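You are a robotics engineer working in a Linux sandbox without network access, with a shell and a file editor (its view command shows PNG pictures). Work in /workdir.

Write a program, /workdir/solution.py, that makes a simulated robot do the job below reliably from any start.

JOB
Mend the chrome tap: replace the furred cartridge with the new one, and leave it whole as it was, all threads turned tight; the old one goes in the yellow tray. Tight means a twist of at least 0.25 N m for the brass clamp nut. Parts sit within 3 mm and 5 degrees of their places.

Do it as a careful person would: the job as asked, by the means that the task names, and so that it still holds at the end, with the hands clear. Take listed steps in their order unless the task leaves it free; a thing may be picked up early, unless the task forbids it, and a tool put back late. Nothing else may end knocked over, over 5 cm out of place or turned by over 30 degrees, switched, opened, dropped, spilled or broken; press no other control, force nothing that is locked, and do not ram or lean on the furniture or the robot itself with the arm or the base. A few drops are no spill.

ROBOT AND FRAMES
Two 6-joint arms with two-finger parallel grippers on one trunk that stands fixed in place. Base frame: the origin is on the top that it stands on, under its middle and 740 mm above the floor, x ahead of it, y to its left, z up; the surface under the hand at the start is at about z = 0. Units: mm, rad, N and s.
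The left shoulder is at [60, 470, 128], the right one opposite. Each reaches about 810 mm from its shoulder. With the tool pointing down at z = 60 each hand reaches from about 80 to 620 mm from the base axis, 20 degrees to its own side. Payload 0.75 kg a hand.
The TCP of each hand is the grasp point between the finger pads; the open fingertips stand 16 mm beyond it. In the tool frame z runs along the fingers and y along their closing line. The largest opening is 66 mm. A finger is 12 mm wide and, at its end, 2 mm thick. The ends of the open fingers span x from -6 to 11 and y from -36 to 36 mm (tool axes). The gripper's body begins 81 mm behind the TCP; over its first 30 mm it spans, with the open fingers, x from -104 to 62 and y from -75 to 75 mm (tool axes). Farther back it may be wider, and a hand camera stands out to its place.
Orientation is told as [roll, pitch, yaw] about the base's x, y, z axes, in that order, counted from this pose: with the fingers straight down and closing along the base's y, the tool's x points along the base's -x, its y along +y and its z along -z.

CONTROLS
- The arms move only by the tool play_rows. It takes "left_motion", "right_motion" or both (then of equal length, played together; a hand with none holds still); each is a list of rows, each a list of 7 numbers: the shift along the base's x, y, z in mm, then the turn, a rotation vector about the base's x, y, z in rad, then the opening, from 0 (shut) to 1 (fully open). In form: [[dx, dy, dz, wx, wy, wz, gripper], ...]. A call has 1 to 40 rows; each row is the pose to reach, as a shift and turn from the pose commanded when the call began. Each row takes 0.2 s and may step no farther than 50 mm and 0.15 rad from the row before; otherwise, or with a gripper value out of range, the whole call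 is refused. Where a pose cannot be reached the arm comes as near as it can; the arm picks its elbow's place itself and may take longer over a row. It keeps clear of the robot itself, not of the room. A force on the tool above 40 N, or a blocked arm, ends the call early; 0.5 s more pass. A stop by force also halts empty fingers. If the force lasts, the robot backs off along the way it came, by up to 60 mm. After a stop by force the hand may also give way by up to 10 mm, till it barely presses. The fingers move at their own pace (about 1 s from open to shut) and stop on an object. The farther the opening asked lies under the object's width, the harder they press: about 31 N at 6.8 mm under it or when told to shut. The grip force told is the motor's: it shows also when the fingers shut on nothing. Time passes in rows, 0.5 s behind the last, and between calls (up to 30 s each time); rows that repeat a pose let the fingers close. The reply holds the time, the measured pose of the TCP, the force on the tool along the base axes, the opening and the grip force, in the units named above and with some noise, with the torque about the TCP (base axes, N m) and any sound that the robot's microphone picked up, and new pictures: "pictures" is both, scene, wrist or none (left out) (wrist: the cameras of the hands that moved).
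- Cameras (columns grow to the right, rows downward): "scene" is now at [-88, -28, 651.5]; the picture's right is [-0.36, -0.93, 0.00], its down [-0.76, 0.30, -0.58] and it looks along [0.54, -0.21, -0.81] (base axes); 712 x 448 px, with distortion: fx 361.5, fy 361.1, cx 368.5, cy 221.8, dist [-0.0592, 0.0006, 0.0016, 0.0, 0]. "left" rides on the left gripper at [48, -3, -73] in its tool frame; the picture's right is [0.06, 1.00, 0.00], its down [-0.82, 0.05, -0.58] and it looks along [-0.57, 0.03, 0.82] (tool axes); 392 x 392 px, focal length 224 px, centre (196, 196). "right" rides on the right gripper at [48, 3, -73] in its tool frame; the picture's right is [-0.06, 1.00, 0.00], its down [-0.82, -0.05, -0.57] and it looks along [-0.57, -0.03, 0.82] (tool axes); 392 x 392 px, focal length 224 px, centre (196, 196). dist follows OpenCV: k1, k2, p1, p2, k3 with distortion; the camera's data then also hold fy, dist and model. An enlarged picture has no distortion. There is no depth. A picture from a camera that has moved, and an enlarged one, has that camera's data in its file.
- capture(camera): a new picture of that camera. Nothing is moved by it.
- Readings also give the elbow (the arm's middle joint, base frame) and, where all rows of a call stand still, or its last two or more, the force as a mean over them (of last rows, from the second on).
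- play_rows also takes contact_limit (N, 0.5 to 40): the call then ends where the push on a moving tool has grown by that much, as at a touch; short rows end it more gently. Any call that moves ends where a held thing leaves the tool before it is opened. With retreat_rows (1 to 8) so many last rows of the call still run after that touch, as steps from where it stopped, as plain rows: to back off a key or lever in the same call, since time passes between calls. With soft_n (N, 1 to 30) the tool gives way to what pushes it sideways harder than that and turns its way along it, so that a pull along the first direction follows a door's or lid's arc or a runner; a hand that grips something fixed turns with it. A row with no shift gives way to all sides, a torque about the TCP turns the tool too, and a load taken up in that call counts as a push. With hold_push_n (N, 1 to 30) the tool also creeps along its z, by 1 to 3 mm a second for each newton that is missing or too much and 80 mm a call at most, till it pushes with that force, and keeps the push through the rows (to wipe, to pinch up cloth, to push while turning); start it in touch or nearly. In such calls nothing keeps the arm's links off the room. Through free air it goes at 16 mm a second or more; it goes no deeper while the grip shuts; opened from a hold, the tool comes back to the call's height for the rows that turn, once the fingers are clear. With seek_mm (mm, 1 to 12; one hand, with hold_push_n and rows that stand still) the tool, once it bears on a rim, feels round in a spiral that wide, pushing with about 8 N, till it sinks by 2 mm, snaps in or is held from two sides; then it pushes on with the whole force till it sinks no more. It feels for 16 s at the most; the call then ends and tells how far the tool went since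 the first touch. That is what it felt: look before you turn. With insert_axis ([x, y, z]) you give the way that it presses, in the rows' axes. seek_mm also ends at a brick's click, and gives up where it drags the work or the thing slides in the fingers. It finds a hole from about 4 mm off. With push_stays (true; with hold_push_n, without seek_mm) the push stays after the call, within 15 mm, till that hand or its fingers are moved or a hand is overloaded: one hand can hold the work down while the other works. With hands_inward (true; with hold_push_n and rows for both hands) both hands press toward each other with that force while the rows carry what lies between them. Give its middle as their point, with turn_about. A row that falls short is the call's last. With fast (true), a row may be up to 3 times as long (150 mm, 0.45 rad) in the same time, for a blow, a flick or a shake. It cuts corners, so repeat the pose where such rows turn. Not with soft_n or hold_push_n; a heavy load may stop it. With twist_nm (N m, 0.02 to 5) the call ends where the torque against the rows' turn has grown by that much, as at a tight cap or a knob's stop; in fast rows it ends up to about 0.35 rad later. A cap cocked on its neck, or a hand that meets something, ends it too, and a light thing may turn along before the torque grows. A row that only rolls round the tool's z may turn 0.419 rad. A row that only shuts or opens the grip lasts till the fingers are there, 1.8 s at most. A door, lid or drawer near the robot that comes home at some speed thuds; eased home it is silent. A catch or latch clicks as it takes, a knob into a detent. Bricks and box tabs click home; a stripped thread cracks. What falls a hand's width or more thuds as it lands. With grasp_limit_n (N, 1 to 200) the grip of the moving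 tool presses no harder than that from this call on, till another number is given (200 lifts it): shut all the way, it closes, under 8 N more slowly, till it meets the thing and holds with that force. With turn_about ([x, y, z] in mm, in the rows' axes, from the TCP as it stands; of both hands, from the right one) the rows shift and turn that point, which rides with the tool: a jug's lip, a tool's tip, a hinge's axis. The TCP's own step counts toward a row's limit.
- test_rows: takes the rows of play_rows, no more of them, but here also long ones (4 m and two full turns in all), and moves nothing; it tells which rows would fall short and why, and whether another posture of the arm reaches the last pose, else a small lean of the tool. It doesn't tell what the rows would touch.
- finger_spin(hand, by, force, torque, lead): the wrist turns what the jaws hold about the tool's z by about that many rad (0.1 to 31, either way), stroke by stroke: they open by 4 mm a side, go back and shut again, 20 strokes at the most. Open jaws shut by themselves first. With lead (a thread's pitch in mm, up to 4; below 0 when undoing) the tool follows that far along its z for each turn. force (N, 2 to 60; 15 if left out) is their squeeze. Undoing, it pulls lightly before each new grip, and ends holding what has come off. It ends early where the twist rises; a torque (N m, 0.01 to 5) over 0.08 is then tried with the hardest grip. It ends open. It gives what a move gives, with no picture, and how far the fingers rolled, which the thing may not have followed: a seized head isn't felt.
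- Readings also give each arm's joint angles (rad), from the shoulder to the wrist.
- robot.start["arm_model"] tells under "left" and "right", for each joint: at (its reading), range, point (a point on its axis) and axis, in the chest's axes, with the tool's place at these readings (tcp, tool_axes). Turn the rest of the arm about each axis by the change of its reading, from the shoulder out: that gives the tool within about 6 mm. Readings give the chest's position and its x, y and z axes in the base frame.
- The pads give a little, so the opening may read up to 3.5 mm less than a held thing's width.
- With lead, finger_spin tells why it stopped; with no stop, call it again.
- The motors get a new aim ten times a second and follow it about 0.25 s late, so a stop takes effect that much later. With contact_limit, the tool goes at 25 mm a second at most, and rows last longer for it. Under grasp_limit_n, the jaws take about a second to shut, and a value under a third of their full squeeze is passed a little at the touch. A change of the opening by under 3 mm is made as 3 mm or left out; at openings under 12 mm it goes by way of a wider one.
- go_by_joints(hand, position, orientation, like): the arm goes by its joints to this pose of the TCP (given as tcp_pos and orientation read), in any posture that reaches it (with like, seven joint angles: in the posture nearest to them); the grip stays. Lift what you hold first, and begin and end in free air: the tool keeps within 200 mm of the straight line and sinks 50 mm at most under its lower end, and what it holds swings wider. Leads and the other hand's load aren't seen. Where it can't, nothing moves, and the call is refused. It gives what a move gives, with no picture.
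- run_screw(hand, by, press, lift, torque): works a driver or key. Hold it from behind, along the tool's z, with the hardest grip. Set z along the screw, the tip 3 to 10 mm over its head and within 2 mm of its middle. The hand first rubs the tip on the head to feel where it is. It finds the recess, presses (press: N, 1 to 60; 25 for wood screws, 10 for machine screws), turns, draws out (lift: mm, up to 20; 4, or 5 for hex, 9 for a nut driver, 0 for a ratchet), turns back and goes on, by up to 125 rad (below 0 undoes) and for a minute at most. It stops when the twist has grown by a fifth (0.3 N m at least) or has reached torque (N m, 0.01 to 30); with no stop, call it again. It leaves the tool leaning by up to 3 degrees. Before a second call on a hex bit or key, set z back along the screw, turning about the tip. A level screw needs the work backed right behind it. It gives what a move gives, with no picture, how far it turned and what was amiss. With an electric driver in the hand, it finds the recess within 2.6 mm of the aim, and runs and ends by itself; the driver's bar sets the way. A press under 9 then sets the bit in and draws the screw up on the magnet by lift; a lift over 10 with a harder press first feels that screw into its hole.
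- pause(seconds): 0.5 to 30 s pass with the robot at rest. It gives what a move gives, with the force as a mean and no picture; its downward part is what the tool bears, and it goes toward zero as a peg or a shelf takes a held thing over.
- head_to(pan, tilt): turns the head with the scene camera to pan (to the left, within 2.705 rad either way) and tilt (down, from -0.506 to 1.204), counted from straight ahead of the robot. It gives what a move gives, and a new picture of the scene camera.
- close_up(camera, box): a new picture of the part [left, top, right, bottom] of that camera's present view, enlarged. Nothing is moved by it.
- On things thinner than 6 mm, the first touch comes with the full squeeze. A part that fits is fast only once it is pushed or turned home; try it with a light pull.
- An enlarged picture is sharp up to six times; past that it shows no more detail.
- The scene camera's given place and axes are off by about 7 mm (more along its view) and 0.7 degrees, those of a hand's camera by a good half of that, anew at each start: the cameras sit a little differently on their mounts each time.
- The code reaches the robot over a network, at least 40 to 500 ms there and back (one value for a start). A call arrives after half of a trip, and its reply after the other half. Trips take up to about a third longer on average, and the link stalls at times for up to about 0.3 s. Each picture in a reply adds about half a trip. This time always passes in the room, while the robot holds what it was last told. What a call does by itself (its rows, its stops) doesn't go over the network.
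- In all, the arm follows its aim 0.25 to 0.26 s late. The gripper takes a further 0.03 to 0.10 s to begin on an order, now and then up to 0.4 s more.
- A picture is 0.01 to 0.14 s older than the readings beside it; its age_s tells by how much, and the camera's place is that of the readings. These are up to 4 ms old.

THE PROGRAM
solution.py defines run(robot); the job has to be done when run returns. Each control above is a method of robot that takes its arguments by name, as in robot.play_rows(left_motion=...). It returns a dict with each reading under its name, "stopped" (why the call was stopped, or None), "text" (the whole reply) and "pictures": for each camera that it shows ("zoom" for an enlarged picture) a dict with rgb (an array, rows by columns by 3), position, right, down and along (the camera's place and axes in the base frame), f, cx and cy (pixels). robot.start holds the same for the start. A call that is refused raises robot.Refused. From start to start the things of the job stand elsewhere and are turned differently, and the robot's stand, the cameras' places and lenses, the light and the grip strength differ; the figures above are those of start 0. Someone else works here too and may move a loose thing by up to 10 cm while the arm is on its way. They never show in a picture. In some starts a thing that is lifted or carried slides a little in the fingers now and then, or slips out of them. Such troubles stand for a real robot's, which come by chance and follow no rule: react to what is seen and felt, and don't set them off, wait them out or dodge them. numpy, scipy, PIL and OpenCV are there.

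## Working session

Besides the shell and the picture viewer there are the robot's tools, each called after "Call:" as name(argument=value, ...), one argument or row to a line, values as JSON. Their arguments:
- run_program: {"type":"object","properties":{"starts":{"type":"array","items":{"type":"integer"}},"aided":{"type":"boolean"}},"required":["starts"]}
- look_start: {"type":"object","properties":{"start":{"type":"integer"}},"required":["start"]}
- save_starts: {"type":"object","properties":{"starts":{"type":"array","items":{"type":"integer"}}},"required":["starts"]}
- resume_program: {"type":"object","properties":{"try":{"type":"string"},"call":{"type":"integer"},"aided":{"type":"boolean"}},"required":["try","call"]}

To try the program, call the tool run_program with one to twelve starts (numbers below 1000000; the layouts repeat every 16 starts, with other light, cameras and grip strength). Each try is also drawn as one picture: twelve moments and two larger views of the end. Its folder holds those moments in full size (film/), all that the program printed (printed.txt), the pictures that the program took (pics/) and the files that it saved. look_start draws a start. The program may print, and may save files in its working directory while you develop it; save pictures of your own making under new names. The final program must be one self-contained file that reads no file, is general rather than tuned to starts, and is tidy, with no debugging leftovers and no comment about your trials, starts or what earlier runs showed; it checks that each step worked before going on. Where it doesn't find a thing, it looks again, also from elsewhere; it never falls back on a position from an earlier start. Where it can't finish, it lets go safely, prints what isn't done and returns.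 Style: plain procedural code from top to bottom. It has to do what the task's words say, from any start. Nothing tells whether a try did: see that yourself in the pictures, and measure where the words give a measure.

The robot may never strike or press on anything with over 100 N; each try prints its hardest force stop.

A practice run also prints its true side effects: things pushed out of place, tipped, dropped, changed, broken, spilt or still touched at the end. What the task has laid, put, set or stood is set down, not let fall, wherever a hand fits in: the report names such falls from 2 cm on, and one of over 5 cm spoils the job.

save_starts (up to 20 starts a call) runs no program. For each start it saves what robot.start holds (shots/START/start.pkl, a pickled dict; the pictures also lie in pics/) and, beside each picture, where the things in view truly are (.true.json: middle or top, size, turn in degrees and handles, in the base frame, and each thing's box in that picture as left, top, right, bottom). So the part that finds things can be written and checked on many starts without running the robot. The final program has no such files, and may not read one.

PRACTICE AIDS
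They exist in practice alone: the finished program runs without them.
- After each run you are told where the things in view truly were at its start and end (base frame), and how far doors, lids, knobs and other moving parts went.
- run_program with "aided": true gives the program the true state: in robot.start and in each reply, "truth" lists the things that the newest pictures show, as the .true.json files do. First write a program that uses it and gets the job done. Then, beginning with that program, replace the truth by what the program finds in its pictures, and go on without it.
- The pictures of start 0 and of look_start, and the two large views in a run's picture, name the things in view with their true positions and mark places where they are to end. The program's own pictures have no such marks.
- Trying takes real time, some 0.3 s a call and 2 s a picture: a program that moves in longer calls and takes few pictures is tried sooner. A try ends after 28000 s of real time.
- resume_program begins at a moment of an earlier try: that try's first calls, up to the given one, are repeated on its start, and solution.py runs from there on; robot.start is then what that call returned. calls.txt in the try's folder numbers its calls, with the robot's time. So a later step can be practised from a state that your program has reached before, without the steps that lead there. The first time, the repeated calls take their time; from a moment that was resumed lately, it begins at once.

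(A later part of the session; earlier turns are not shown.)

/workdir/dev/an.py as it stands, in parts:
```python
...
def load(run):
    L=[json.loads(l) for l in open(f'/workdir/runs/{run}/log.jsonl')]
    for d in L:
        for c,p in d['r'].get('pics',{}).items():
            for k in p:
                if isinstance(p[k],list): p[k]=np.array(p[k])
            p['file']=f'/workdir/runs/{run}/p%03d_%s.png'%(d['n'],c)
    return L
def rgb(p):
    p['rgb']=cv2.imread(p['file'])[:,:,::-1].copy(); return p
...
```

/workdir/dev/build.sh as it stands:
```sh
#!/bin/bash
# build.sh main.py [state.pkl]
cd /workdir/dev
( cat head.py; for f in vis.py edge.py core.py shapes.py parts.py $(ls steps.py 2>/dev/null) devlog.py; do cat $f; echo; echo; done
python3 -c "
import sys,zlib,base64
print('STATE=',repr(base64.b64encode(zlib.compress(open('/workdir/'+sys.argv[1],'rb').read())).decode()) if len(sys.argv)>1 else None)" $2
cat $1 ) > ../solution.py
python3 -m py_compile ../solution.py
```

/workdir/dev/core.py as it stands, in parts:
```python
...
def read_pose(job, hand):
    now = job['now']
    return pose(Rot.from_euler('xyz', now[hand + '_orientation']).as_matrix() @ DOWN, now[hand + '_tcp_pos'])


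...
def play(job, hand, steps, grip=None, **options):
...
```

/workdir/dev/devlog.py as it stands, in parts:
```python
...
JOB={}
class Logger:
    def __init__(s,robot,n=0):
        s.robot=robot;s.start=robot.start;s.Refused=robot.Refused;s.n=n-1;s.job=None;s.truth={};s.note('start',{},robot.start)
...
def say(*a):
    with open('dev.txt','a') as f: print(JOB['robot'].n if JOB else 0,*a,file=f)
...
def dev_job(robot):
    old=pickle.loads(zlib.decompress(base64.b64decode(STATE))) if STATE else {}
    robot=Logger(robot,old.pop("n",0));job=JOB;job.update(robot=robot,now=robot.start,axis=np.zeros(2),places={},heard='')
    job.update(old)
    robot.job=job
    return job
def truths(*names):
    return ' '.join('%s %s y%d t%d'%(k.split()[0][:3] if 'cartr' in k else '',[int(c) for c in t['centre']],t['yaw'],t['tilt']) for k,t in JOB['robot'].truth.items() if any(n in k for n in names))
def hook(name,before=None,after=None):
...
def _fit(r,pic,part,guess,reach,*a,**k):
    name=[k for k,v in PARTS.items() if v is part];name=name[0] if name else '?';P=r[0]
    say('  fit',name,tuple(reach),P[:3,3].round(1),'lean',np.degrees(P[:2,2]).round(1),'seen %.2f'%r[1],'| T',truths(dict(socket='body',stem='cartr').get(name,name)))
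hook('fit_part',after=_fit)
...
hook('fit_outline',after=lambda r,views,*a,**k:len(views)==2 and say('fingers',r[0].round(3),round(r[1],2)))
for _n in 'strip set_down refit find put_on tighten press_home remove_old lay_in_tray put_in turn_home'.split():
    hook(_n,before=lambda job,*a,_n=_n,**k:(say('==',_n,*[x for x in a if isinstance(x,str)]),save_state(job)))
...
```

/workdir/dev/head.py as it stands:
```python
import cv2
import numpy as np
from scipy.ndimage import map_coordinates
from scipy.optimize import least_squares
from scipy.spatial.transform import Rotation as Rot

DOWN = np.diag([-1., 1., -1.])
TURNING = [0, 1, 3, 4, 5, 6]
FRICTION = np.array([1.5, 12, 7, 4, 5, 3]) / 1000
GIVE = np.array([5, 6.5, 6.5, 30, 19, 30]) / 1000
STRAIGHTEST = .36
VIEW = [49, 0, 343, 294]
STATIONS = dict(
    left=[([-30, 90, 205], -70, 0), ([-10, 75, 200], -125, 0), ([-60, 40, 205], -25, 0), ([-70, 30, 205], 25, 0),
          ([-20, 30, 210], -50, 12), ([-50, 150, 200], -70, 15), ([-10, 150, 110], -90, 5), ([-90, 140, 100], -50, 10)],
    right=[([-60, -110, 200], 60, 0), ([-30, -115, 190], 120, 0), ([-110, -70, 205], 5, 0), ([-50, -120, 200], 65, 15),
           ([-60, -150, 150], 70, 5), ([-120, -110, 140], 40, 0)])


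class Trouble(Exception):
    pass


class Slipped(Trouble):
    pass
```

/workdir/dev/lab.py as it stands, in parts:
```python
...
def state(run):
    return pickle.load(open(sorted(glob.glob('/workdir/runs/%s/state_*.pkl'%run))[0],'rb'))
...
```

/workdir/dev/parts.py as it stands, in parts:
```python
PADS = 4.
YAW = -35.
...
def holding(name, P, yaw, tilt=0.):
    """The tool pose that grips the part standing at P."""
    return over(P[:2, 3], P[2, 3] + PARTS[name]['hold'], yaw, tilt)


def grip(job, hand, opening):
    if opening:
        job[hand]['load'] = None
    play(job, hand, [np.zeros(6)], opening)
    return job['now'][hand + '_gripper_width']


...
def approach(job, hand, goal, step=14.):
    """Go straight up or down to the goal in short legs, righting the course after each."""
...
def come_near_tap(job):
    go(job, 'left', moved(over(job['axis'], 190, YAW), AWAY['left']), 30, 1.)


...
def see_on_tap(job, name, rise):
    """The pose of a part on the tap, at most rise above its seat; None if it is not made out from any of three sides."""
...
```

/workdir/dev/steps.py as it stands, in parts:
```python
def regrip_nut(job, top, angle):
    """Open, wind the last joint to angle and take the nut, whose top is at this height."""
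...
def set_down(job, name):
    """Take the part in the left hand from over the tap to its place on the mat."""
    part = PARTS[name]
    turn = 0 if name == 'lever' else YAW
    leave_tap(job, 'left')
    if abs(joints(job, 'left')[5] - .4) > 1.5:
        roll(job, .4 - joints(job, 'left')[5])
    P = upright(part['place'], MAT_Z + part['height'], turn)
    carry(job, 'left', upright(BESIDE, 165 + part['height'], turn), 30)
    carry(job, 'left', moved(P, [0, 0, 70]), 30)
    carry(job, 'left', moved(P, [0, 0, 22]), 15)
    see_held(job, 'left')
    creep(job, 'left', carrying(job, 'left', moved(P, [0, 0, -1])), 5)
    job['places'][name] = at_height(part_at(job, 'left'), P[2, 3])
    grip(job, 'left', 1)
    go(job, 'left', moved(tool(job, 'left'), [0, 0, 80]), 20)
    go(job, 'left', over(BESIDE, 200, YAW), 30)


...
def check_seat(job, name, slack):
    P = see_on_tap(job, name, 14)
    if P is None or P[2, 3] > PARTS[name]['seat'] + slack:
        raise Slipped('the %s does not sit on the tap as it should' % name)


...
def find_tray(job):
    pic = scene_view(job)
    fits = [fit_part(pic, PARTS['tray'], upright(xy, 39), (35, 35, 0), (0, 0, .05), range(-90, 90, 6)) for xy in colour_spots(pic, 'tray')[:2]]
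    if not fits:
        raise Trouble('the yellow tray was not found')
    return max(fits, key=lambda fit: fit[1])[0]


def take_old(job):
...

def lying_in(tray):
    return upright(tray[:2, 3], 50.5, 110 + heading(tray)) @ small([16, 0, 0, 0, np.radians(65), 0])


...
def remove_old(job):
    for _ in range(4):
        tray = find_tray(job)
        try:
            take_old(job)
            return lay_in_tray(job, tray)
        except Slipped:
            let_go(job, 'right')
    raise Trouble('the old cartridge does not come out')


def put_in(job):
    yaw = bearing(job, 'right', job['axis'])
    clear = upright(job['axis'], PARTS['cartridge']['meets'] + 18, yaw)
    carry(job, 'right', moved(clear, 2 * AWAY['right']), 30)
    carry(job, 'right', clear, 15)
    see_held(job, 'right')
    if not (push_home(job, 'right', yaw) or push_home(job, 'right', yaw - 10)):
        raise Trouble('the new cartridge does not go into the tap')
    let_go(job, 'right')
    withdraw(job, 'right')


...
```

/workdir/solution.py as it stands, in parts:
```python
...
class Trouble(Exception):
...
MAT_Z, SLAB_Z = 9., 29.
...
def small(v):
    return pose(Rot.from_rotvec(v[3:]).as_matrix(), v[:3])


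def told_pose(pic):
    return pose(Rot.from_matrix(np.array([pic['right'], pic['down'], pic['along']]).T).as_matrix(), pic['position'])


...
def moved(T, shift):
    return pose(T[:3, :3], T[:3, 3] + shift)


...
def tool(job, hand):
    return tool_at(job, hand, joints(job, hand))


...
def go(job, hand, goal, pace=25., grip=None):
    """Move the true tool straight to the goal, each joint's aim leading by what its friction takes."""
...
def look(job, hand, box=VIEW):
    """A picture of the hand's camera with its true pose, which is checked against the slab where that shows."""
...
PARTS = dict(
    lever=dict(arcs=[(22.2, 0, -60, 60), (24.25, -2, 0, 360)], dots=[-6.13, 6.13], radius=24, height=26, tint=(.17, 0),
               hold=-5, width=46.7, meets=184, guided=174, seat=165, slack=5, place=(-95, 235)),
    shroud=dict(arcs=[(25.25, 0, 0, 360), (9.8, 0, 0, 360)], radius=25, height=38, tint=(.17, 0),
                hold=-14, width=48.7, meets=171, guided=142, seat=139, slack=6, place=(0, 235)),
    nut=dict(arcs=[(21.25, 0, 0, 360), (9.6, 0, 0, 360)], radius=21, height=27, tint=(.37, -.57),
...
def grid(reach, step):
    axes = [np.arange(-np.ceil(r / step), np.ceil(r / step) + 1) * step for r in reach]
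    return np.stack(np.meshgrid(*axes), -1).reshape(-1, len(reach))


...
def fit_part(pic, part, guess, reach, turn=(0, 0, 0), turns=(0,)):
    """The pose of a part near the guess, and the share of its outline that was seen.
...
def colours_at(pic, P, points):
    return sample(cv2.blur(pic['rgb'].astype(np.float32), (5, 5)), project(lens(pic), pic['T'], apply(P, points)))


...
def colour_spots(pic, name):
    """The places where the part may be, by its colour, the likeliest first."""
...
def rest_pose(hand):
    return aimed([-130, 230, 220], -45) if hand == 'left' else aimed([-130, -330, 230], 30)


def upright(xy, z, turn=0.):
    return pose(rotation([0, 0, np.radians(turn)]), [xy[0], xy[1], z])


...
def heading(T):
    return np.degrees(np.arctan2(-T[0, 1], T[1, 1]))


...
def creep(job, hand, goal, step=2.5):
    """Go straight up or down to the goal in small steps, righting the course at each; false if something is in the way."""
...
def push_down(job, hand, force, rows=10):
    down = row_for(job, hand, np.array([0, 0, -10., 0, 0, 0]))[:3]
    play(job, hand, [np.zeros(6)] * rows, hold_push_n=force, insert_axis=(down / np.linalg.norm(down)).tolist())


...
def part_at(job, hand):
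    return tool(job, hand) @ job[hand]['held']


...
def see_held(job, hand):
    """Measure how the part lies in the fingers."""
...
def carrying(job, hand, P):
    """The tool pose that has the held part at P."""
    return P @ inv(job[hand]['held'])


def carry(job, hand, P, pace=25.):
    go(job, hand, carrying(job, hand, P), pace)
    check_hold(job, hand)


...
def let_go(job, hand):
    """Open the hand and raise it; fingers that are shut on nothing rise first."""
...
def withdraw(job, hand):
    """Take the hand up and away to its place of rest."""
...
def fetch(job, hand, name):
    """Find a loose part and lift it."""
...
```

```bash
cd /workdir; ls runs | tail -20; ls runs/033_start6 | grep -v '^p[0-9]' ; cut -c1-170 runs/033_start6/dev.txt | head -150
```

```text
028_start10
029_start10
030_start10
031_start1
031_start10
031_start11
031_start13
031_start15
031_start16
031_start25
031_start3
031_start30
031_start6
031_start7
031_start8
032_start8
033_start11
033_start15
033_start6
033_start8
calls.txt
dev.txt
film.png
go.txt
log.jsonl
printed.txt
solution.py
state_109.pkl
state_123.pkl
state_179.pkl
state_197.pkl
state_216.pkl
state_231.pkl
state_260.pkl
state_271.pkl
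state_288.pkl
state_318.pkl
state_342.pkl
state_359.pkl
state_389.pkl
state_404.pkl
state_429.pkl
state_478.pkl
state_492.pkl
state_530.pkl
state_541.pkl
state_559.pkl
state_58.pkl
state_591.pkl
state_74.pkl
state_87.pkl
9 fingers [ 2.136  1.382  5.007 -0.001  0.006 -0.007] 0.94
33 calibration left 0.52 8
39 fingers [ 1.892 -2.938  7.833 -0.004 -0.003  0.001] 0.92
57 calibration right 0.34 6
58 == strip lever
62   fit lever (3, 3, 0.0) [  0.8  -0.6 165. ] lean [-0.  0.] seen 0.88 | T  [357, 40, 152] y-90 t0
69 grip lever p [  3.3  -2.7 160.6] o [  0.  -19.6 -35.3] F [-4.3, 6.1, -0.1] Tz -0.15 w 46.9 q6 0.37
70 !! heard: pop
72   fit lever (10, 2, 10) [  1.4  -2.1 194. ] lean [-3.7  2.2] seen 0.86 | T  [359, 37, 178] y-89 t3
72   held [ 3.5  0.2 -4.7] yaw 0.3
74   fit lever (10, 2, 10) [  1.4  -2.5 195. ] lean [-4.4  2.4] seen 0.82 | T  [359, 37, 179] y-89 t3
74   held [ 3.3  0.2 -4.5] yaw 0.2
74 == set_down lever
80   fit lever (10, 2, 10) [-96.2 237.1  52.4] lean [-0.3  0.2] seen 0.84 | T  [260, 277, 41] y-89 t2
80   held [ 3.1  0.2 -3.9] yaw -0.3
84   creep True 4 calls, miss [-0.2  0.2 -0.8] Fz 7.3
87 == strip shroud
91   fit shroud (3, 3, 0.0) [  0.6  -0.4 139. ] lean [ 0. -0.] seen 0.78 | T  [390, 40, 120] y-90 t0
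97 grip shroud p [  2.7  -1.5 123.9] o [ -0.    0.4 -34.9] F [8.6, -12.1, -0.1] Tz 0.03 w 48.6 q6 0.30
99   creep False 2 calls, miss [ 1.9 -1.2 31.2] Fz -23.1
100 !! heard: pop
106   fit shroud (10, 2, 10) [  3.1  -1.6 199.1] lean [-1.2  1.6] seen 0.89 | T  [392, 40, 179] y-89 t2
106   held [  3.5   0.2 -10.1] yaw -34.6
109   fit shroud (10, 2, 10) [ -0.2   3.  210.1] lean [-1.2  1.3] seen 0.87 | T  [389, 44, 190] y-89 t2
109   held [  3.5   0.2 -10.2] yaw -34.7
109 == set_down shroud
115   fit shroud (10, 2, 10) [ -1.3 237.   67. ] lean [-0.6  0.4] seen 0.95 | T  [388, 278, 48] y-89 t0
115   held [  3.5   0.1 -10.1] yaw -35.0
120   creep True 5 calls, miss [-0.8  0.6 -0.6] Fz 11.4
123 == strip nut
127   fit nut (3, 3, 0.0) [  0.4  -0.2 133. ] lean [-0.  0.] seen 0.88 | T  [389, 41, 119] y-90 t0
139 grip nut p [ -3.7   1.2 127.5] o [  0.1   0.2 159.1] F [13.0, -16.3, 2.4] Tz -0.03 w 40.6 q6 -2.59
140 roll 5.20 p [ -0.6   5.5 128.9] o [-0.2 -0.2 96.7] F [10.6, -11.6, 3.1] Tz -0.04 w 40.0 q6 2.60
149 grip nut p [ -2.3   0.5 128.2] o [ -0.    0.4 159.5] F [9.5, -11.2, 7.0] Tz 0.06 w 40.5 q6 -2.58
150 roll 5.20 p [ -0.4   2.1 129.6] o [-0.1  0.1 96.4] F [0.8, -0.8, 1.6] Tz -0.04 w 40.1 q6 2.60
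157 grip nut p [ -4.    1.3 126. ] o [ -0.1  -0.2 158.6] F [6.4, -7.2, -0.1] Tz -0.01 w 40.5 q6 -2.60
158 roll 5.20 p [ -0.2   4.1 127.4] o [ 0.2 -0.3 96.3] F [8.2, -8.4, 0.6] Tz -0.06 w 40.5 q6 2.59
164 grip nut p [ -3.8   1.2 130. ] o [  0.    0.  158.8] F [-3.0, 4.9, -0.2] Tz 0.01 w 40.6 q6 -2.59
165 roll 5.20 p [ -0.2   3.4 130.9] o [ 0.  -0.2 96.4] F [9.2, -12.2, 2.5] Tz 0.03 w 40.6 q6 2.59
170   creep True 5 calls, miss [-0.2  0.8  0.3] Fz -5.2
172   fit nut (10, 2, 10) [  1.   -0.7 150.3] lean [0.  0.7] seen 0.92 | T  [389, 40, 136] y15 t0
172   held [ 4.1  0.  -7.5] yaw 96.6
174   creep True 2 calls, miss [ 0.  -0.5 -3.2] Fz -5.5
179   fit nut (10, 2, 10) [  0.9  -2.  197.9] lean [-0.2  0.7] seen 0.85 | T  [390, 39, 183] y15 t0
179   held [ 4.1  0.  -7.4] yaw 96.6
179 == set_down nut
181 roll -2.20 p [-26.1  38.3 225.7] o [ -0.6  -1.  -28.8] F [-9.5, 12.5, -7.4] Tz 0.04 w 40.6 q6 0.41
186   fit nut (10, 2, 10) [-51.8 152.6  56.8] lean [-0.3  0.7] seen 0.99 | T  [337, 193, 43] y-116 t0
186   held [ 4.1  0.1 -7.6] yaw -35.2
194   creep True 8 calls, miss [-0.3  0.4 -0.9] Fz 16.2
197 == strip ring
201   fit ring (3, 3, 0.0) [  0.2  -0.3 129. ] lean [-0.  0.] seen 0.67 | T  [389, 41, 125] y-71 t0
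208 grip ring p [  4.2  -2.9 138.1] o [ -0.4  -0.3 -35. ] F [5.9, -9.8, 1.0] Tz -0.02 w 30.8 q6 0.30
212   creep True 4 calls, miss [-0.1 -0.   0.6] Fz -6.2
216   fit ring (10, 2, 10) [  2.   -1.8 180. ] lean [-0.5  1.5] seen 0.96 | T  [390, 40, 175] y-71 t0
216   held [4.1 0.1 8. ] yaw -35.2
216 == set_down ring
222   fit ring (10, 2, 10) [ 36.  146.4  38.2] lean [ 0.6 -0.9] seen 1.00 | T  [425, 188, 33] y-71 t1
222   held [4.1 0.1 7.8] yaw -34.9
228   creep False 6 calls, miss [ 0.5  0.3 -1.3] Fz 17.8
231 == remove_old
233   spots tray [[-154.0, -220.0]]
233   fit tray (35, 35, 0) [-146.9 -211.3   39. ] lean [-0.  0.] seen 0.97 | T  [250, -175, 24] y-90 t0
237   fit stem (4, 4, 4) [ -1.2  -0.5 145.7] lean [ 0. -0.] seen 0.90 | T new [453, -109, 49] y-140 t0 fur [389, 41, 118] y-90 t0
243 grip cartridge p [  1.3   3.2 141.5] o [  0.  -35.2  56.2] F [0.2, 0.8, 4.6] Tz -0.05 w 16.3 q6 -0.04
255   creep True 12 calls, miss [-0.5 -1.1  1. ] Fz -6.9
259   fit cartridge (10, 2, 10) [ -0.7  -1.  198.1] lean [-0.1 -1.3] seen 0.93 | T new [453, -109, 49] y-140 t0 fur [389, 41, 170] y-90 t1
259   held [ 1.4 -0.2 -6.4] yaw 55.9
260 == lay_in_tray
264   fit cartridge (10, 2, 10) [-151.7 -198.1  126.8] lean [-16.8  48.9] seen 0.92 | T new [453, -109, 49] y-140 t0 fur [247, -179, 115] y-12 t65
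264   held [ 1.7 -0.1 -6.9] yaw 109.5
266   fit tray (20, 20, 0) [-143.2 -216.7   39. ] lean [-0. -0.] seen 0.56 | T  [250, -175, 24] y-90 t0
269 push 4  p [-149.  -202.4   41.9] o [ -0.3  31.3 110.1] F [0.1, 3.8, 7.3] Tz -0.09 w 16.3 q6 -0.64
271 == find right cartridge
274   spots cartridge [[44.0, -146.0]]
278   fit cartridge (30, 30, 0) [  64.9 -152.6   74.5] lean [-0.  0.] seen 0.92 | T new [453, -109, 49] y-140 t0 fur [250, -180, 26] y21 t90
278   tint 0.79
278   yaw 41
281   fit cartridge (10, 10, 0) [  64.8 -152.7   74.5] lean [-0.  0.] seen 0.90 | T new [453, -109, 49] y-140 t0 fur [250, -180, 26] y21 t90
281   tint 0.75
285 grip cartridge p [  67.  -151.6   70.2] o [ -0.2 -27.8  41.5] F [2.0, 2.4, 4.7] Tz 0.07 w 16.5 q6 -0.03
288   fit cartridge (10, 2, 10) [  64.6 -154.4  122.2] lean [ 0.7 -0.4] seen 0.90 | T new [453, -111, 96] y-140 t1 fur [250, -180, 26] y21 t90
288   held [ 0.7 -0.3 -6.2] yaw 41.3
288 == put_in
292   fit cartridge (10, 2, 10) [ -0.1  -0.5 192.8] lean [-0.1  1.7] seen 0.94 | T new [388, 41, 166] y-126 t2 fur [250, -180, 26] y21 t90
292   held [ 0.5 -0.  -6. ] yaw 56.1
295   fit cartridge (10, 2, 10) [ -1.    3.3 184.6] lean [0.2 0.2] seen 0.92 | T new [387, 45, 158] y-125 t0 fur [250, -180, 26] y21 t90
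295   held [ 0.5 -0.  -5.9] yaw 56.1
309   creep True 14 calls, miss [-0.1  0.6  0.5] Fz -3.2
310 push 8  p [  2.8   2.2 144. ] o [ -0.1 -27.9  56.2] F [0.8, -0.5, 14.6] Tz 0.01 w 16.5 q6 -0.04
312   fit cartridge (10, 2, 10) [  2.5   0.8 147.2] lean [1.8 0.7] seen 0.78 | T new [389, 42, 122] y-124 t2 fur [250, -180, 26] y21 t90
312   held [-0.5 -0.5 -4.2] yaw 56.3
318 == turn_home
324   fit stem (4, 4, 3) [  0.4  -0.3 146.2] lean [ 0.6 -0.4] seen 0.83 | T new [388, 42, 122] y-123 t0 fur [250, -180, 26] y21 t90
324   stem yaw 146.8
331 roll 0.58 p [  4.6  -0.1 139.1] o [ 0.6  0.2 -1.9] F [5.8, -6.8, 3.2] Tz -0.05 w 16.5 q6 0.88
332 push 5  p [  4.5   0.1 138.6] o [ 0.3  0.  -1.8] F [5.1, -7.0, 6.4] Tz -0.03 w 16.5 q6 0.88
341   fit stem (4, 4, 3) [  0.4   0.4 144.4] lean [ 0.3 -0.3] seen 0.80 | T new [389, 42, 118] y-90 t0 fur [250, -180, 26] y21 t90
341   stem yaw -0.1
342 == refit ring
342 == find left ring
346   fit ring (30, 30, 0) [ 35. 144.  18.] lean [-0.  0.] seen 1.00 | T  [423, 186, 14] y-72 t0
346   tint 0.74
346   yaw -50
349   fit ring (10, 10, 0) [ 34.9 144.1  18. ] lean [-0.  0.] seen 1.00 | T  [423, 186, 14] y-72 t0
349   tint 0.73
356 grip ring p [ 39.2 143.8  25.2] o [ -0.2  -0.  -49.7] F [2.1, 0.7, 5.2] Tz 0.0 w 30.3 q6 -0.21
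359   fit ring (10, 2, 10) [ 33.7 143.   68.7] lean [0.2 0.1] seen 0.99 | T  [422, 184, 64] y-70 t0
359   held [3.9 0.1 6.8] yaw -49.9
359 == put_on ring
363   fit ring (10, 2, 10) [-28.9  37.6 209.3] lean [ 0.  -0.1] seen 0.96 | T  [360, 79, 204] y-55 t1
363   held [3.9 0.1 6.9] yaw -34.6
367   fit ring (10, 2, 10) [  1.9  -2.5 171.1] lean [-0.3  0.1] seen 0.96 | T  [390, 39, 166] y-55 t0
367   held [3.8 0.1 7. ] yaw -35.2
378   creep True 11 calls, miss [0.  0.2 1.5] Fz 4.2
379 push 8  p [  2.8  -1.6 136.8] o [ -0.1  -0.9 -35.3] F [9.4, -12.8, 10.8] Tz 0.01 w 30.3 q6 0.30
381   fit ring (10, 2, 10) [ -0.4   0.2 129.9] lean [-0.7  0.2] seen 0.76 | T  [388, 42, 125] y-55 t1
381   held [3.9 0.1 6.8] yaw -35.3
388   fit ring (3, 3, 8.4) [ -0.2   0.2 129.7] lean [-0.  0.] seen 0.72 | T  [388, 42, 125] y-55 t0
389 == refit nut
389 == find left nut
393   fit nut (30, 30, 0) [-49.7 150.1  36. ] lean [ 0. -0.] seen 1.00 | T  [339, 191, 23] y-116 t0
393   tint 0.80
393   yaw -50
396   fit nut (10, 10, 0) [-49.6 150.1  36. ] lean [ 0. -0.] seen 1.00 | T  [339, 191, 23] y-116 t0
396   tint 0.82
401 grip nut p [-47.4 148.2  29.3] o [ -0.2  -0.  -50.1] F [2.7, -2.9, 8.0] Tz -0.09 w 40.8 q6 -0.10
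404   fit nut (10, 2, 10) [-50.1 151.6  85.7] lean [ 0.1 -0.2] seen 1.00 | T  [338, 192, 72] y-116 t0
404   held [ 3.   0.  -6.8] yaw -49.9
404 == put_on nut
408   fit nut (10, 2, 10) [-29.1  36.7 226.2] lean [ 0.7 -0.6] seen 0.99 | T  [360, 78, 211] y-101 t1
408   held [ 3.   0.  -6.8] yaw -34.7
412   fit nut (10, 2, 10) [  1.4  -2.  171.6] lean [0.3 0. ] seen 0.99 | T  [390, 40, 157] y-102 t0
412   held [ 3.   0.  -6.8] yaw -35.2
426   creep True 14 calls, miss [0.4 0.  0.5] Fz 1.9
427 push 8  p [  2.3  -1.9 131.7] o [ -0.3  -1.6 -35.1] F [8.4, -11.0, 11.5] Tz 0.07 w 40.8 q6 0.30
429   fit nut (10, 2, 10) [  0.3  -0.4 138. ] lean [0.2 0.2] seen 0.83 | T  [389, 41, 124] y-102 t0
429   held [ 2.5  0.  -6.7] yaw -35.1
429 == tighten
435 grip nut p [ -0.3   4.3 133.1] o [-0.3  0.1 96.2] F [1.5, -1.5, -0.8] Tz 0.03 w 40.3 q6 2.59
436 push 4  p [  0.    4.1 133. ] o [-0.7  0.7 96.1] F [11.6, -13.3, 7.1] Tz 0.0 w 40.3 q6 2.59
437 roll -5.20 p [ -3.9   1.3 132. ] o [  0.8   0.6 158.6] F [8.0, -9.8, 5.7] Tz 0.02 w 40.0 q6 -2.60
443 grip nut p [  0.    3.2 131.7] o [ 0.1  0.1 95.9] F [-11.6, 12.0, -0.2] Tz -0.03 w 40.1 q6 2.58
444 roll -5.20 p [ -3.    0.7 130.2] o [ -0.3  -0.5 158.5] F [0.2, -2.3, 6.0] Tz 0.01 w 40.0 q6 -2.60
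453 grip nut p [ -0.2   4.2 129.9] o [ 0.1 -0.3 96.4] F [-11.7, 14.4, -0.5] Tz 0.02 w 40.1 q6 2.59
454 roll -5.20 p [ -4.    0.8 128. ] o [ -0.3  -0.5 158.8] F [7.2, -10.4, 9.6] Tz 0.09 w 40.0 q6 -2.59
463 grip nut p [ -0.    3.2 130.5] o [-0.1  0.2 95.9] F [6.8, -7.7, 4.1] Tz 0.03 w 40.5 q6 2.58
464 !! stopped in row 35 (left hand): the torque grew by the amount asked; the commanded pose is now the measured one
464 roll -3.90 p [  0.5  -3.9 130.4] o [ -0.1  -0.6 -92.4] F [2.4, -3.6, 2.7] Tz -0.36 w 40.1 q6 -0.70
469 grip nut p [  4.4  -2.1 126.9] o [ -0.1   0.  -23.9] F [1.9, -3.1, 5.0] Tz 0.0 w 40.6 q6 0.49
```

```bash
cd /workdir; sed -n 150,220p runs/033_start6/dev.txt | cut -c1-170; cat dev/e15.py; cat dev/an.py | head -20
```

```text
469 grip nut p [  4.4  -2.1 126.9] o [ -0.1   0.  -23.9] F [1.9, -3.1, 5.0] Tz 0.0 w 40.6 q6 0.49
470 !! stopped in row 8 (left hand): the torque grew by the amount asked; the commanded pose is now the measured one
470 roll -0.50 p [  4.2  -2.5 126.7] o [ -0.4   0.1 -30.3] F [0.1, -0.8, 0.0] Tz -0.02 w 40.0 q6 0.38
477   fit nut (3, 3, 8.4) [  0.6  -0.3 132.7] lean [-0.  0.] seen 0.84 | T  [389, 42, 119] y-106 t0
478 == refit shroud
478 == find left shroud
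482   fit shroud (30, 30, 0) [  1.9 234.3  47. ] lean [ 0. -0.] seen 0.94 | T  [390, 276, 28] y-89 t0
482   tint 0.82
482   yaw -35
485   fit shroud (10, 10, 0) [  1.7 234.4  47. ] lean [ 0. -0.] seen 1.00 | T  [390, 276, 28] y-89 t0
485   tint 0.77
489 grip shroud p [  4.5 232.   31.5] o [  0.   -0.2 -35.1] F [2.6, -1.1, 7.4] Tz -0.04 w 48.6 q6 -0.08
492   fit shroud (10, 2, 10) [  0.9 234.7  97.8] lean [-0.2 -0. ] seen 0.93 | T  [389, 276, 79] y-89 t0
492   held [  4.1   0.1 -15.2] yaw -35.0
492 == put_on shroud
496   fit shroud (10, 2, 10) [-27.9  37.5 236.5] lean [ 0.1 -0.7] seen 0.95 | T  [361, 79, 216] y-89 t1
496   held [  4.2   0.1 -15.2] yaw -34.8
500   fit shroud (10, 2, 10) [  1.6  -2.7 181.5] lean [ 0.3 -0.1] seen 0.97 | T  [390, 39, 162] y-89 t0
500   held [  4.2   0.1 -15.2] yaw -34.9
520   creep True 20 calls, miss [-0.1 -0.2  1.5] Fz 6.2
521 push 8  p [  4.3  -3.  125.3] o [ -0.2  -0.8 -35. ] F [7.1, -9.0, 10.6] Tz 0.01 w 48.6 q6 0.30
523   fit shroud (10, 2, 10) [  0.7  -0.5 140.5] lean [-0.2  0.4] seen 0.85 | T  [389, 41, 121] y-89 t0
523   held [  4.    0.1 -15.3] yaw -35.0
530   fit shroud (3, 3, 8.4) [  0.9  -0.6 140.1] lean [ 0. -0.] seen 0.87 | T  [389, 41, 121] y-89 t0
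530 == press_home shroud
534 !! heard: snap
534 push 24  p [  2.   -0.2 155.7] o [ -1.   -3.3 -35. ] F [1.0, -3.4, 29.3] Tz 0.07 w 29.8 q6 0.30
540   fit shroud (3, 3, 8.4) [  0.5  -0.4 138.9] lean [ 0. -0.] seen 0.79 | T  [389, 41, 120] y-89 t0
541 == refit lever
541 == find left lever
545   fit lever (30, 30, 0) [-94.3 233.6  35. ] lean [ 0. -0.] seen 0.90 | T  [261, 274, 22] y-88 t0
545   fit lever (2, 2, 0) [-94.3 233.6  35. ] lean [ 0. -0.] seen 0.90 | T  [261, 274, 22] y-88 t0
545   tint 0.78
545   yaw -33
548   fit lever (10, 10, 0) [-94.8 234.   35. ] lean [ 0. -0.] seen 0.85 | T  [261, 274, 22] y-88 t0
548   fit lever (2, 2, 0) [-94.8 234.   35. ] lean [ 0. -0.] seen 0.86 | T  [261, 274, 22] y-88 t0
548   tint 0.78
556 grip lever p [-90.2 231.   31.4] o [ -0.2  -0.4 -32.8] F [1.9, -0.7, 0.1] Tz -0.06 w 47.1 q6 0.11
559   fit lever (10, 2, 10) [-92.2 231.5  88.3] lean [-0.3 -0. ] seen 0.88 | T  [264, 271, 75] y-88 t1
559   held [ 5.8  0.  -3.7] yaw 3.0
559 == put_on lever
563   fit lever (10, 2, 10) [-30.   37.7 224.9] lean [0.1 0. ] seen 0.90 | T  [326, 80, 211] y-91 t0
563   held [ 5.7  0.1 -3.7] yaw -0.5
567   fit lever (10, 2, 10) [  0.8  -0.7 195.4] lean [0.7 0.1] seen 0.90 | T  [356, 41, 181] y-91 t0
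567   held [ 5.7  0.1 -3.6] yaw -0.1
582   creep True 15 calls, miss [-0.4 -0.1 -0.8] Fz 5.0
583 push 8  p [  5.5  -3.3 164.3] o [  0.   -1.4 -35.4] F [2.4, -3.2, 9.9] Tz 0.0 w 47.1 q6 0.29
585   fit lever (10, 2, 10) [  0.7  -0.6 167.1] lean [-0.5 -0.4] seen 0.90 | T  [356, 42, 153] y-91 t1
585   held [ 5.6  0.1 -3.6] yaw 0.2
591   fit lever (3, 3, 8.4) [  0.8  -0.3 167.2] lean [-0.  0.] seen 0.88 | T  [356, 42, 153] y-91 t0
591 == press_home lever
594 !! heard: snap
594 push 24  p [  3.3  -2.3 182.9] o [ -0.7  -3.7 -35. ] F [1.0, -1.7, 27.7] Tz 0.02 w 29.9 q6 0.30
600   fit lever (3, 3, 8.4) [  0.5  -0.4 165.7] lean [-0.  0.] seen 0.84 | T  [356, 41, 152] y-90 t0
def run(robot):
    job=dev_job(robot)
    P=upright([1,0],165)
    go(job,'left',over([1,0],190,YAW,20),15,rest=1)
    for rows in ([[0,0,20.],[0,0,40]],[[0,0,45.]],[[0,0,70.]]):
        approach(job,'left',holding('lever',P,YAW,20));settle(job,'left',holding('lever',P,YAW,20))
        take_hold(job,'left','lever',P)
        r=play(job,'left',[np.r_[x,0,0,0] for x in rows],0,pictures='scene',fast=rows[0][2]>50)
        show(job,'up');say('    ',r['left_grasp_force'],truths('lever','body'))
        if 'pop' in job['heard']: break
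        grip(job,'left',1)
    see_held(job,'left')
import json, numpy as np, cv2
from scipy.spatial.transform import Rotation as Rot
np.set_printoptions(precision=3,suppress=True,linewidth=200)
R0=np.diag([-1.,1.,-1.])
def load(run):
    L=[json.loads(l) for l in open(f'/workdir/runs/{run}/log.jsonl')]
    for d in L:
        for c,p in d['r'].get('pics',{}).items():
            for k in p:
                if isinstance(p[k],list): p[k]=np.array(p[k])
            p['file']=f'/workdir/runs/{run}/p%03d_%s.png'%(d['n'],c)
    return L
def rgb(p):
    p['rgb']=cv2.imread(p['file'])[:,:,::-1].copy(); return p
def rot(r,h='left'): return Rot.from_euler('xyz',r[h+'_orientation']).as_matrix()@R0
IDX=[0,1,3,4,5,6]
class Arm:
    def __init__(s,st,h='left'):
        m=st['arm_model'][h];c=np.array(st['chest position'])
        s.at=np.array(m['at'])[IDX];s.pt=np.array(m['point'])[IDX]+c;s.ax=np.array(m['axis'])[IDX];s.ax/=np.linalg.norm(s.ax,axis=1)[:,None]
```

```bash
cd /workdir/dev; mkdir -p old/v33; cp head.py vis.py edge.py core.py shapes.py parts.py steps.py devlog.py m1.py old/v33/
cat > e17.py <<'EOF'
def run(robot):
    job=dev_job(robot)
    come_near_tap(job)
    P=see_on_tap(job,'nut',0)
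    approach(job,'left',holding('nut',P,YAW))
    regrip_nut(job,133,.3)
    for i in range(16):
        up=-job['left']['axis']
        r=play(job,'left',[np.r_[0,0,0,up*.025]],turn_about=(PADS*read_pose(job,'left')[:3,0]).tolist(),pictures='scene')
        print(i,r['left_joint angles'][-1],r['left_wrist_torque'][2],truths('nut'))
    grip(job,'left',1)
    for i in range(5):
        r=play(job,'left',[np.r_[0,0,0,up*.025]])
        print('free',r['left_joint angles'][-1],r['left_wrist_torque'][2])
EOF
./build.sh e17.py runs/033_start6/state_478.pkl
```

```text
(no output)
```

Call:
resume_program(
  try="033_start6",
  call=478,
  aided=true,
)

```text
start 6: the program ran to its end; ended at 651 s after 35 calls; force stops 0; side effects: none; picture: runs/034_start6/film.png
truly, at the start (base frame, mm): new cartridge middle [453.0, -109.0, 49.0], turned -140.0 degrees; chrome shroud middle [390.0, 40.0, 120.0], turned -90.0 degrees; chrome tap lever middle [357.0, 40.0, 152.0], turned -90.0 degrees; yellow tray top [250.0, -175.0, 13.0], turned -90.0 degrees; yellow tray middle [250.0, -175.0, 24.0], turned -90.0 degrees; mixer tap body middle [344.0, 40.0, 62.0], turned -90.0 degrees; plumbing job board middle [350.0, 40.0, 14.0], turned -90.0 degrees; tap leaflet middle [620.0, 40.0, 133.0], turned -90.0 degrees
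truly, at the end (base frame, mm): new cartridge middle [389.0, 42.0, 118.0], turned -90.0 degrees; brass clamp nut middle [389.0, 41.0, 119.0], turned -87.0 degrees; chrome shroud middle [390.0, 276.0, 28.0], turned -89.0 degrees; chrome tap lever middle [261.0, 274.0, 22.0], turned -88.0 degrees; furred cartridge middle [250.0, -180.0, 26.0], turned 21.0 degrees; yellow tray top [250.0, -175.0, 13.0], turned -90.0 degrees; mixer tap body middle [342.0, 41.0, 62.0], turned -90.0 degrees; plumbing job board middle [350.0, 40.0, 14.0], turned -90.0 degrees; tap leaflet middle [620.0, 40.0, 133.0], turned -90.0 degrees; yellow tray middle [250.0, -175.0, 24.0], turned -90.0 degrees
0 0.312 -0.14  [389, 42, 119] y-106 t0
1 0.337 -0.14  [389, 42, 119] y-106 t0
2 0.339 -0.28  [389, 42, 119] y-106 t0
3 0.353 -0.46  [389, 42, 119] y-106 t0
4 0.367 -0.55  [389, 42, 119] y-106 t0
5 0.386 -0.59  [389, 42, 119] y-105 t0
6 0.428 -0.47  [389, 42, 119] y-102 t0
7 0.457 -0.4  [389, 42, 119] y-101 t0
8 0.499 -0.31  [389, 42, 119] y-98 t0
9 0.532 -0.19  [389, 41, 119] y-97 t0
10 0.557 -0.1  [389, 41, 119] y-95 t0
11 0.588 -0.13  [389, 41, 119] y-93 t0
12 0.613 -0.12  [389, 41, 119] y-92 t0
13 0.642 -0.08  [389, 41, 119] y-90 t0
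14 0.668 -0.07  [389, 41, 119] y-89 t0
15 0.693 -0.07  [389, 41, 119] y-87 t0
free 0.721 -0.02
free 0.744 0.0
free 0.775 -0.06
free 0.799 0.0
free 0.822 0.0
```

```bash
cd /workdir/dev; python3 - <<'EOF'
s=open('steps.py').read()
s=s.replace("""    creep(job, 'left', carrying(job, 'left', moved(P, [0, 0, -1])), 5)
""","""    creep(job, 'left', carrying(job, 'left', moved(P, [0, 0, 1.5])), 5)
""")
s=s.replace("""    if P is None or P[2, 3] > PARTS[name]['seat'] + slack:
""","""    if P is None or P[2, 3] > PARTS[name]['seat'] + slack or abs(heading(P)) > 5:
""")
old=s[s.index("def lying_in(tray):"):s.index("def put_in(job):")]
new='''def lying_at(spot):
    """The pose of a cartridge, its foot just touching down, that is being laid on its side at a spot."""
    return upright(spot[:2, 3], 50.5, 110 + heading(spot)) @ small([16, 0, 0, 0, np.radians(65), 0])


def lay_down(job, spot):
    carry(job, 'right', moved(lying_at(spot), [0, 0, 25]), 12)
    carry(job, 'right', moved(lying_at(spot), [0, 0, 10]), 8)
    push_down(job, 'right', 4, 8)
    grip(job, 'right', .55)
    go(job, 'right', moved(tool(job, 'right'), [0, 0, 90]), 15)


def lay_in_tray(job, tray):
    for _ in range(3):
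        carry(job, 'right', upright([-100, -150], 190, 70), 30)
        carry(job, 'right', moved(lying_at(tray), [0, 0, 75]), 30)
        see_held(job, 'right')
        tray, seen = fit_part(look(job, 'right', None), PARTS['tray'], tray, (20, 20, 0), (0, 0, .05))
        if seen > .33:
            return lay_down(job, tray)
        tray = find_tray(job)[0]
    raise Trouble('the yellow tray is not where it seemed to be')


def tray_filled(job):
    """Whether something that is not yellow, and about as large as a cartridge, lies in the tray."""
    tray, pic = find_tray(job)
    colours = colours_at(pic, tray, np.c_[grid((40, 50), 2), np.zeros(41 * 51)])
    blue = np.log((colours[:, 2] + 8) / (colours[:, 1] + 8))
    return np.mean(blue > np.median(blue) + .35) > .04


def remove_old(job):
    """Lift the old cartridge out of the tap and lay it in the tray."""
    for _ in range(4):
        tray = find_tray(job)[0]
        try:
            take_old(job)
            lay_in_tray(job, tray)
        except Slipped:
            let_go(job, 'right')
        if tray_filled(job):
            job['places'].pop('cartridge', None)
            return
    raise Trouble('the old cartridge does not get into the tray')


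'''
s=s.replace(old,new)
s=s.replace("""    return max(fits, key=lambda fit: fit[1])[0]
""","""    return max(fits, key=lambda fit: fit[1])[0], pic
""")
s+='''

def fit_new(job):
    """Stand the new cartridge in the tap and turn it into its slot."""
    for _ in range(4):
        try:
            fetch(job, 'right', 'cartridge')
            put_in(job)
        except Slipped:
            let_go(job, 'right')
            if np.hypot(*job['places'].pop('cartridge', rest_pose('right'))[:2, 3]) > 10:
                continue
        withdraw(job, 'right')
        return turn_home(job)
    raise Trouble('the new cartridge does not stay in the fingers')
'''
s=s.replace("""    let_go(job, 'right')
    withdraw(job, 'right')


def turn_home""","""    let_go(job, 'right')


def turn_home""")
open('steps.py','w').write(s)
open('main.py','w').write('''def clear_hands(job):
    """Set down whatever is still held, let go, and take both hands away."""
    for hand in ('left', 'right'):
        name = job[hand]['load']
        if name and job['now'][hand + '_gripper_width'] > 5:
            x, y, z = part_at(job, hand)[:3, 3]
            if np.hypot(x, y) > 10 or z > PARTS[name]['meets']:
                if hand == 'left':
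                    set_down(job, name)
                else:
                    carry(job, hand, upright([-100, -150], 190, 70), 30)
                    lay_down(job, upright([-150, -100], MAT_Z))
        let_go(job, hand)
        withdraw(job, hand)


def run(robot):
    job = dict(robot=robot, now=robot.start, axis=np.zeros(2), places={}, heard='')
    stack = ['lever', 'shroud', 'nut', 'ring']
    steps = [('find the tap', get_ready, ())]
    steps += [('take the %s off' % name, strip, (name,)) for name in stack]
    steps += [('lay the old cartridge in the tray', remove_old, ()), ('put the new cartridge in', fit_new, ())]
    steps += [('put the %s back' % name, refit, (name,)) for name in reversed(stack)]
    mishaps = (Trouble, robot.Refused, ValueError, cv2.error)
    try:
        while steps:
            _, step, arguments = steps[0]
            step(job, *arguments)
            steps.pop(0)
        print('The tap has its new cartridge and is whole again; the old one is in the tray.')
    except mishaps as mishap:
        print('Stopped: %s. Not done: %s.' % (mishap, '; '.join(words for words, _, _ in steps)))
    try:
        if 'slab' in job:
            clear_hands(job)
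    except mishaps as mishap:
        print('The hands are not clear: %s.' % mishap)
''')
EOF
cat > m1.py <<'EOF'
_run=run
def run(robot):
    L=Logger(robot);JOB['robot']=L
    hook('get_ready',before=lambda job:setattr(L,'job',job))
    try: _run(L)
    except Exception as e:
        say(traceback.format_exc()[-600:]);print('CRASHED',L.n,repr(e))
EOF
python3 - <<'EOF'
s=open('/workdir/dev/devlog.py').read()
s=s.replace("'seen %.2f'%r[1],","'yaw %.0f'%heading(P),'seen %.2f'%r[1],")
s=s.replace("lay_in_tray put_in turn_home'","lay_in_tray fit_new put_in turn_home clear_hands'")
s+='''def _tr(self,*a):
    Exception.__init__(self,*a);say('!! TROUBLE',*a)
Trouble.__init__=_tr
hook('tray_filled',after=lambda r,job:say('  tray filled',r))
'''
open('/workdir/dev/devlog.py','w').write(s)
EOF
sed -i 's/\$(ls steps.py 2>\/dev\/null) devlog.py/steps.py main.py devlog.py/' build.sh; ./build.sh m1.py; grep -n "def \|^[A-Z]" ../solution.py | wc -l
cat > t44.py <<'EOF'
from lab import *
import sys
for run in sys.argv[1:]:
    L=load(run);st=state(run)
    for d in L:
        if d['call']=='close_up' and d['kw']['camera']=='scene' and d['n']>30:
            pic=rgb(list(d['r']['pics'].values())[0]);pic['T']=st['base']@told_pose(pic)
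            fits=[fit_part(pic, PARTS['tray'], upright(xy, 39), (35, 35, 0), (0, 0, .05), range(-90, 90, 6)) for xy in colour_spots(pic, 'tray')[:2]]
            tray,seen=max(fits,key=lambda f:f[1])
            colours = colours_at(pic, tray, np.c_[grid((40, 50), 2), np.zeros(41 * 51)])
            blue = np.log((colours[:, 2] + 8) / (colours[:, 1] + 8))
            print(run,d['n'],round(seen,2),round(heading(tray)),np.round(np.median(blue),2),[round(np.mean(blue > np.median(blue) + t),3) for t in (.2,.35,.5)])
EOF
python3 t44.py 033_start6 033_start8 033_start11 033_start15 031_start1 031_start3 031_start7 031_start13 031_start25 031_start30 031_start16 031_start10
```

```text
169
033_start6 233 0.97 -1 -1.15 [np.float64(0.23), np.float64(0.16), np.float64(0.082)]
033_start6 274 0.96 -1 -1.14 [np.float64(0.344), np.float64(0.298), np.float64(0.252)]
033_start8 229 0.94 0 -1.12 [np.float64(0.018), np.float64(0.0), np.float64(0.0)]
033_start8 268 0.86 0 -1.11 [np.float64(0.255), np.float64(0.228), np.float64(0.206)]
033_start11 232 0.97 0 -1.05 [np.float64(0.057), np.float64(0.001), np.float64(0.0)]
033_start11 269 0.95 0 -1.03 [np.float64(0.283), np.float64(0.225), np.float64(0.196)]
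033_start15 235 0.71 1 -1.02 [np.float64(0.016), np.float64(0.001), np.float64(0.0)]
033_start15 275 0.77 2 -0.98 [np.float64(0.281), np.float64(0.253), np.float64(0.223)]
031_start1 181 0.8 -1 -1.06 [np.float64(0.229), np.float64(0.076), np.float64(0.0)]
031_start1 212 0.78 0 -1.06 [np.float64(0.356), np.float64(0.275), np.float64(0.22)]
031_start3 169 0.77 0 -1.01 [np.float64(0.014), np.float64(0.0), np.float64(0.0)]
031_start3 198 0.8 2 -0.98 [np.float64(0.297), np.float64(0.247), np.float64(0.218)]
031_start7 172 0.93 0 -1.09 [np.float64(0.022), np.float64(0.002), np.float64(0.001)]
031_start7 198 0.91 0 -1.09 [np.float64(0.284), np.float64(0.247), np.float64(0.221)]
031_start13 161 0.67 0 -1.06 [np.float64(0.105), np.float64(0.009), np.float64(0.001)]
031_start13 189 0.82 0 -1.07 [np.float64(0.307), np.float64(0.242), np.float64(0.218)]
031_start25 232 0.82 0 -1.1 [np.float64(0.028), np.float64(0.002), np.float64(0.001)]
031_start25 260 0.85 -1 -1.05 [np.float64(0.324), np.float64(0.267), np.float64(0.232)]
031_start30 169 0.79 0 -0.96 [np.float64(0.062), np.float64(0.0), np.float64(0.0)]
031_start30 197 0.88 1 -0.93 [np.float64(0.276), np.float64(0.229), np.float64(0.197)]
031_start30 265 0.86 0 -0.93 [np.float64(0.274), np.float64(0.229), np.float64(0.197)]
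031_start16 165 0.8 -1 -1.09 [np.float64(0.066), np.float64(0.001), np.float64(0.0)]
031_start16 193 0.88 0 -1.05 [np.float64(0.256), np.float64(0.218), np.float64(0.197)]
031_start10 172 0.81 -1 -1.03 [np.float64(0.081), np.float64(0.001), np.float64(0.0)]
031_start10 201 0.84 0 -1.01 [np.float64(0.26), np.float64(0.229), np.float64(0.206)]
```

```bash
cd /workdir/dev; python3 - <<'EOF'
s=open('steps.py').read()
s=s.replace("np.mean(blue > np.median(blue) + .35) > .04","np.mean(blue > np.median(blue) + .55) > .12")
s=s.replace("""            if np.hypot(*job['places'].pop('cartridge', rest_pose('right'))[:2, 3]) > 10:
                continue
""","""            if np.hypot(*job['places']['cartridge'][:2, 3]) > 10:
                continue
            del job['places']['cartridge']
""")
open('steps.py','w').write(s)
EOF
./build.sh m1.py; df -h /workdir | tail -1
```

```text
/dev/vda        252G  4.0G   78G   5% /
```

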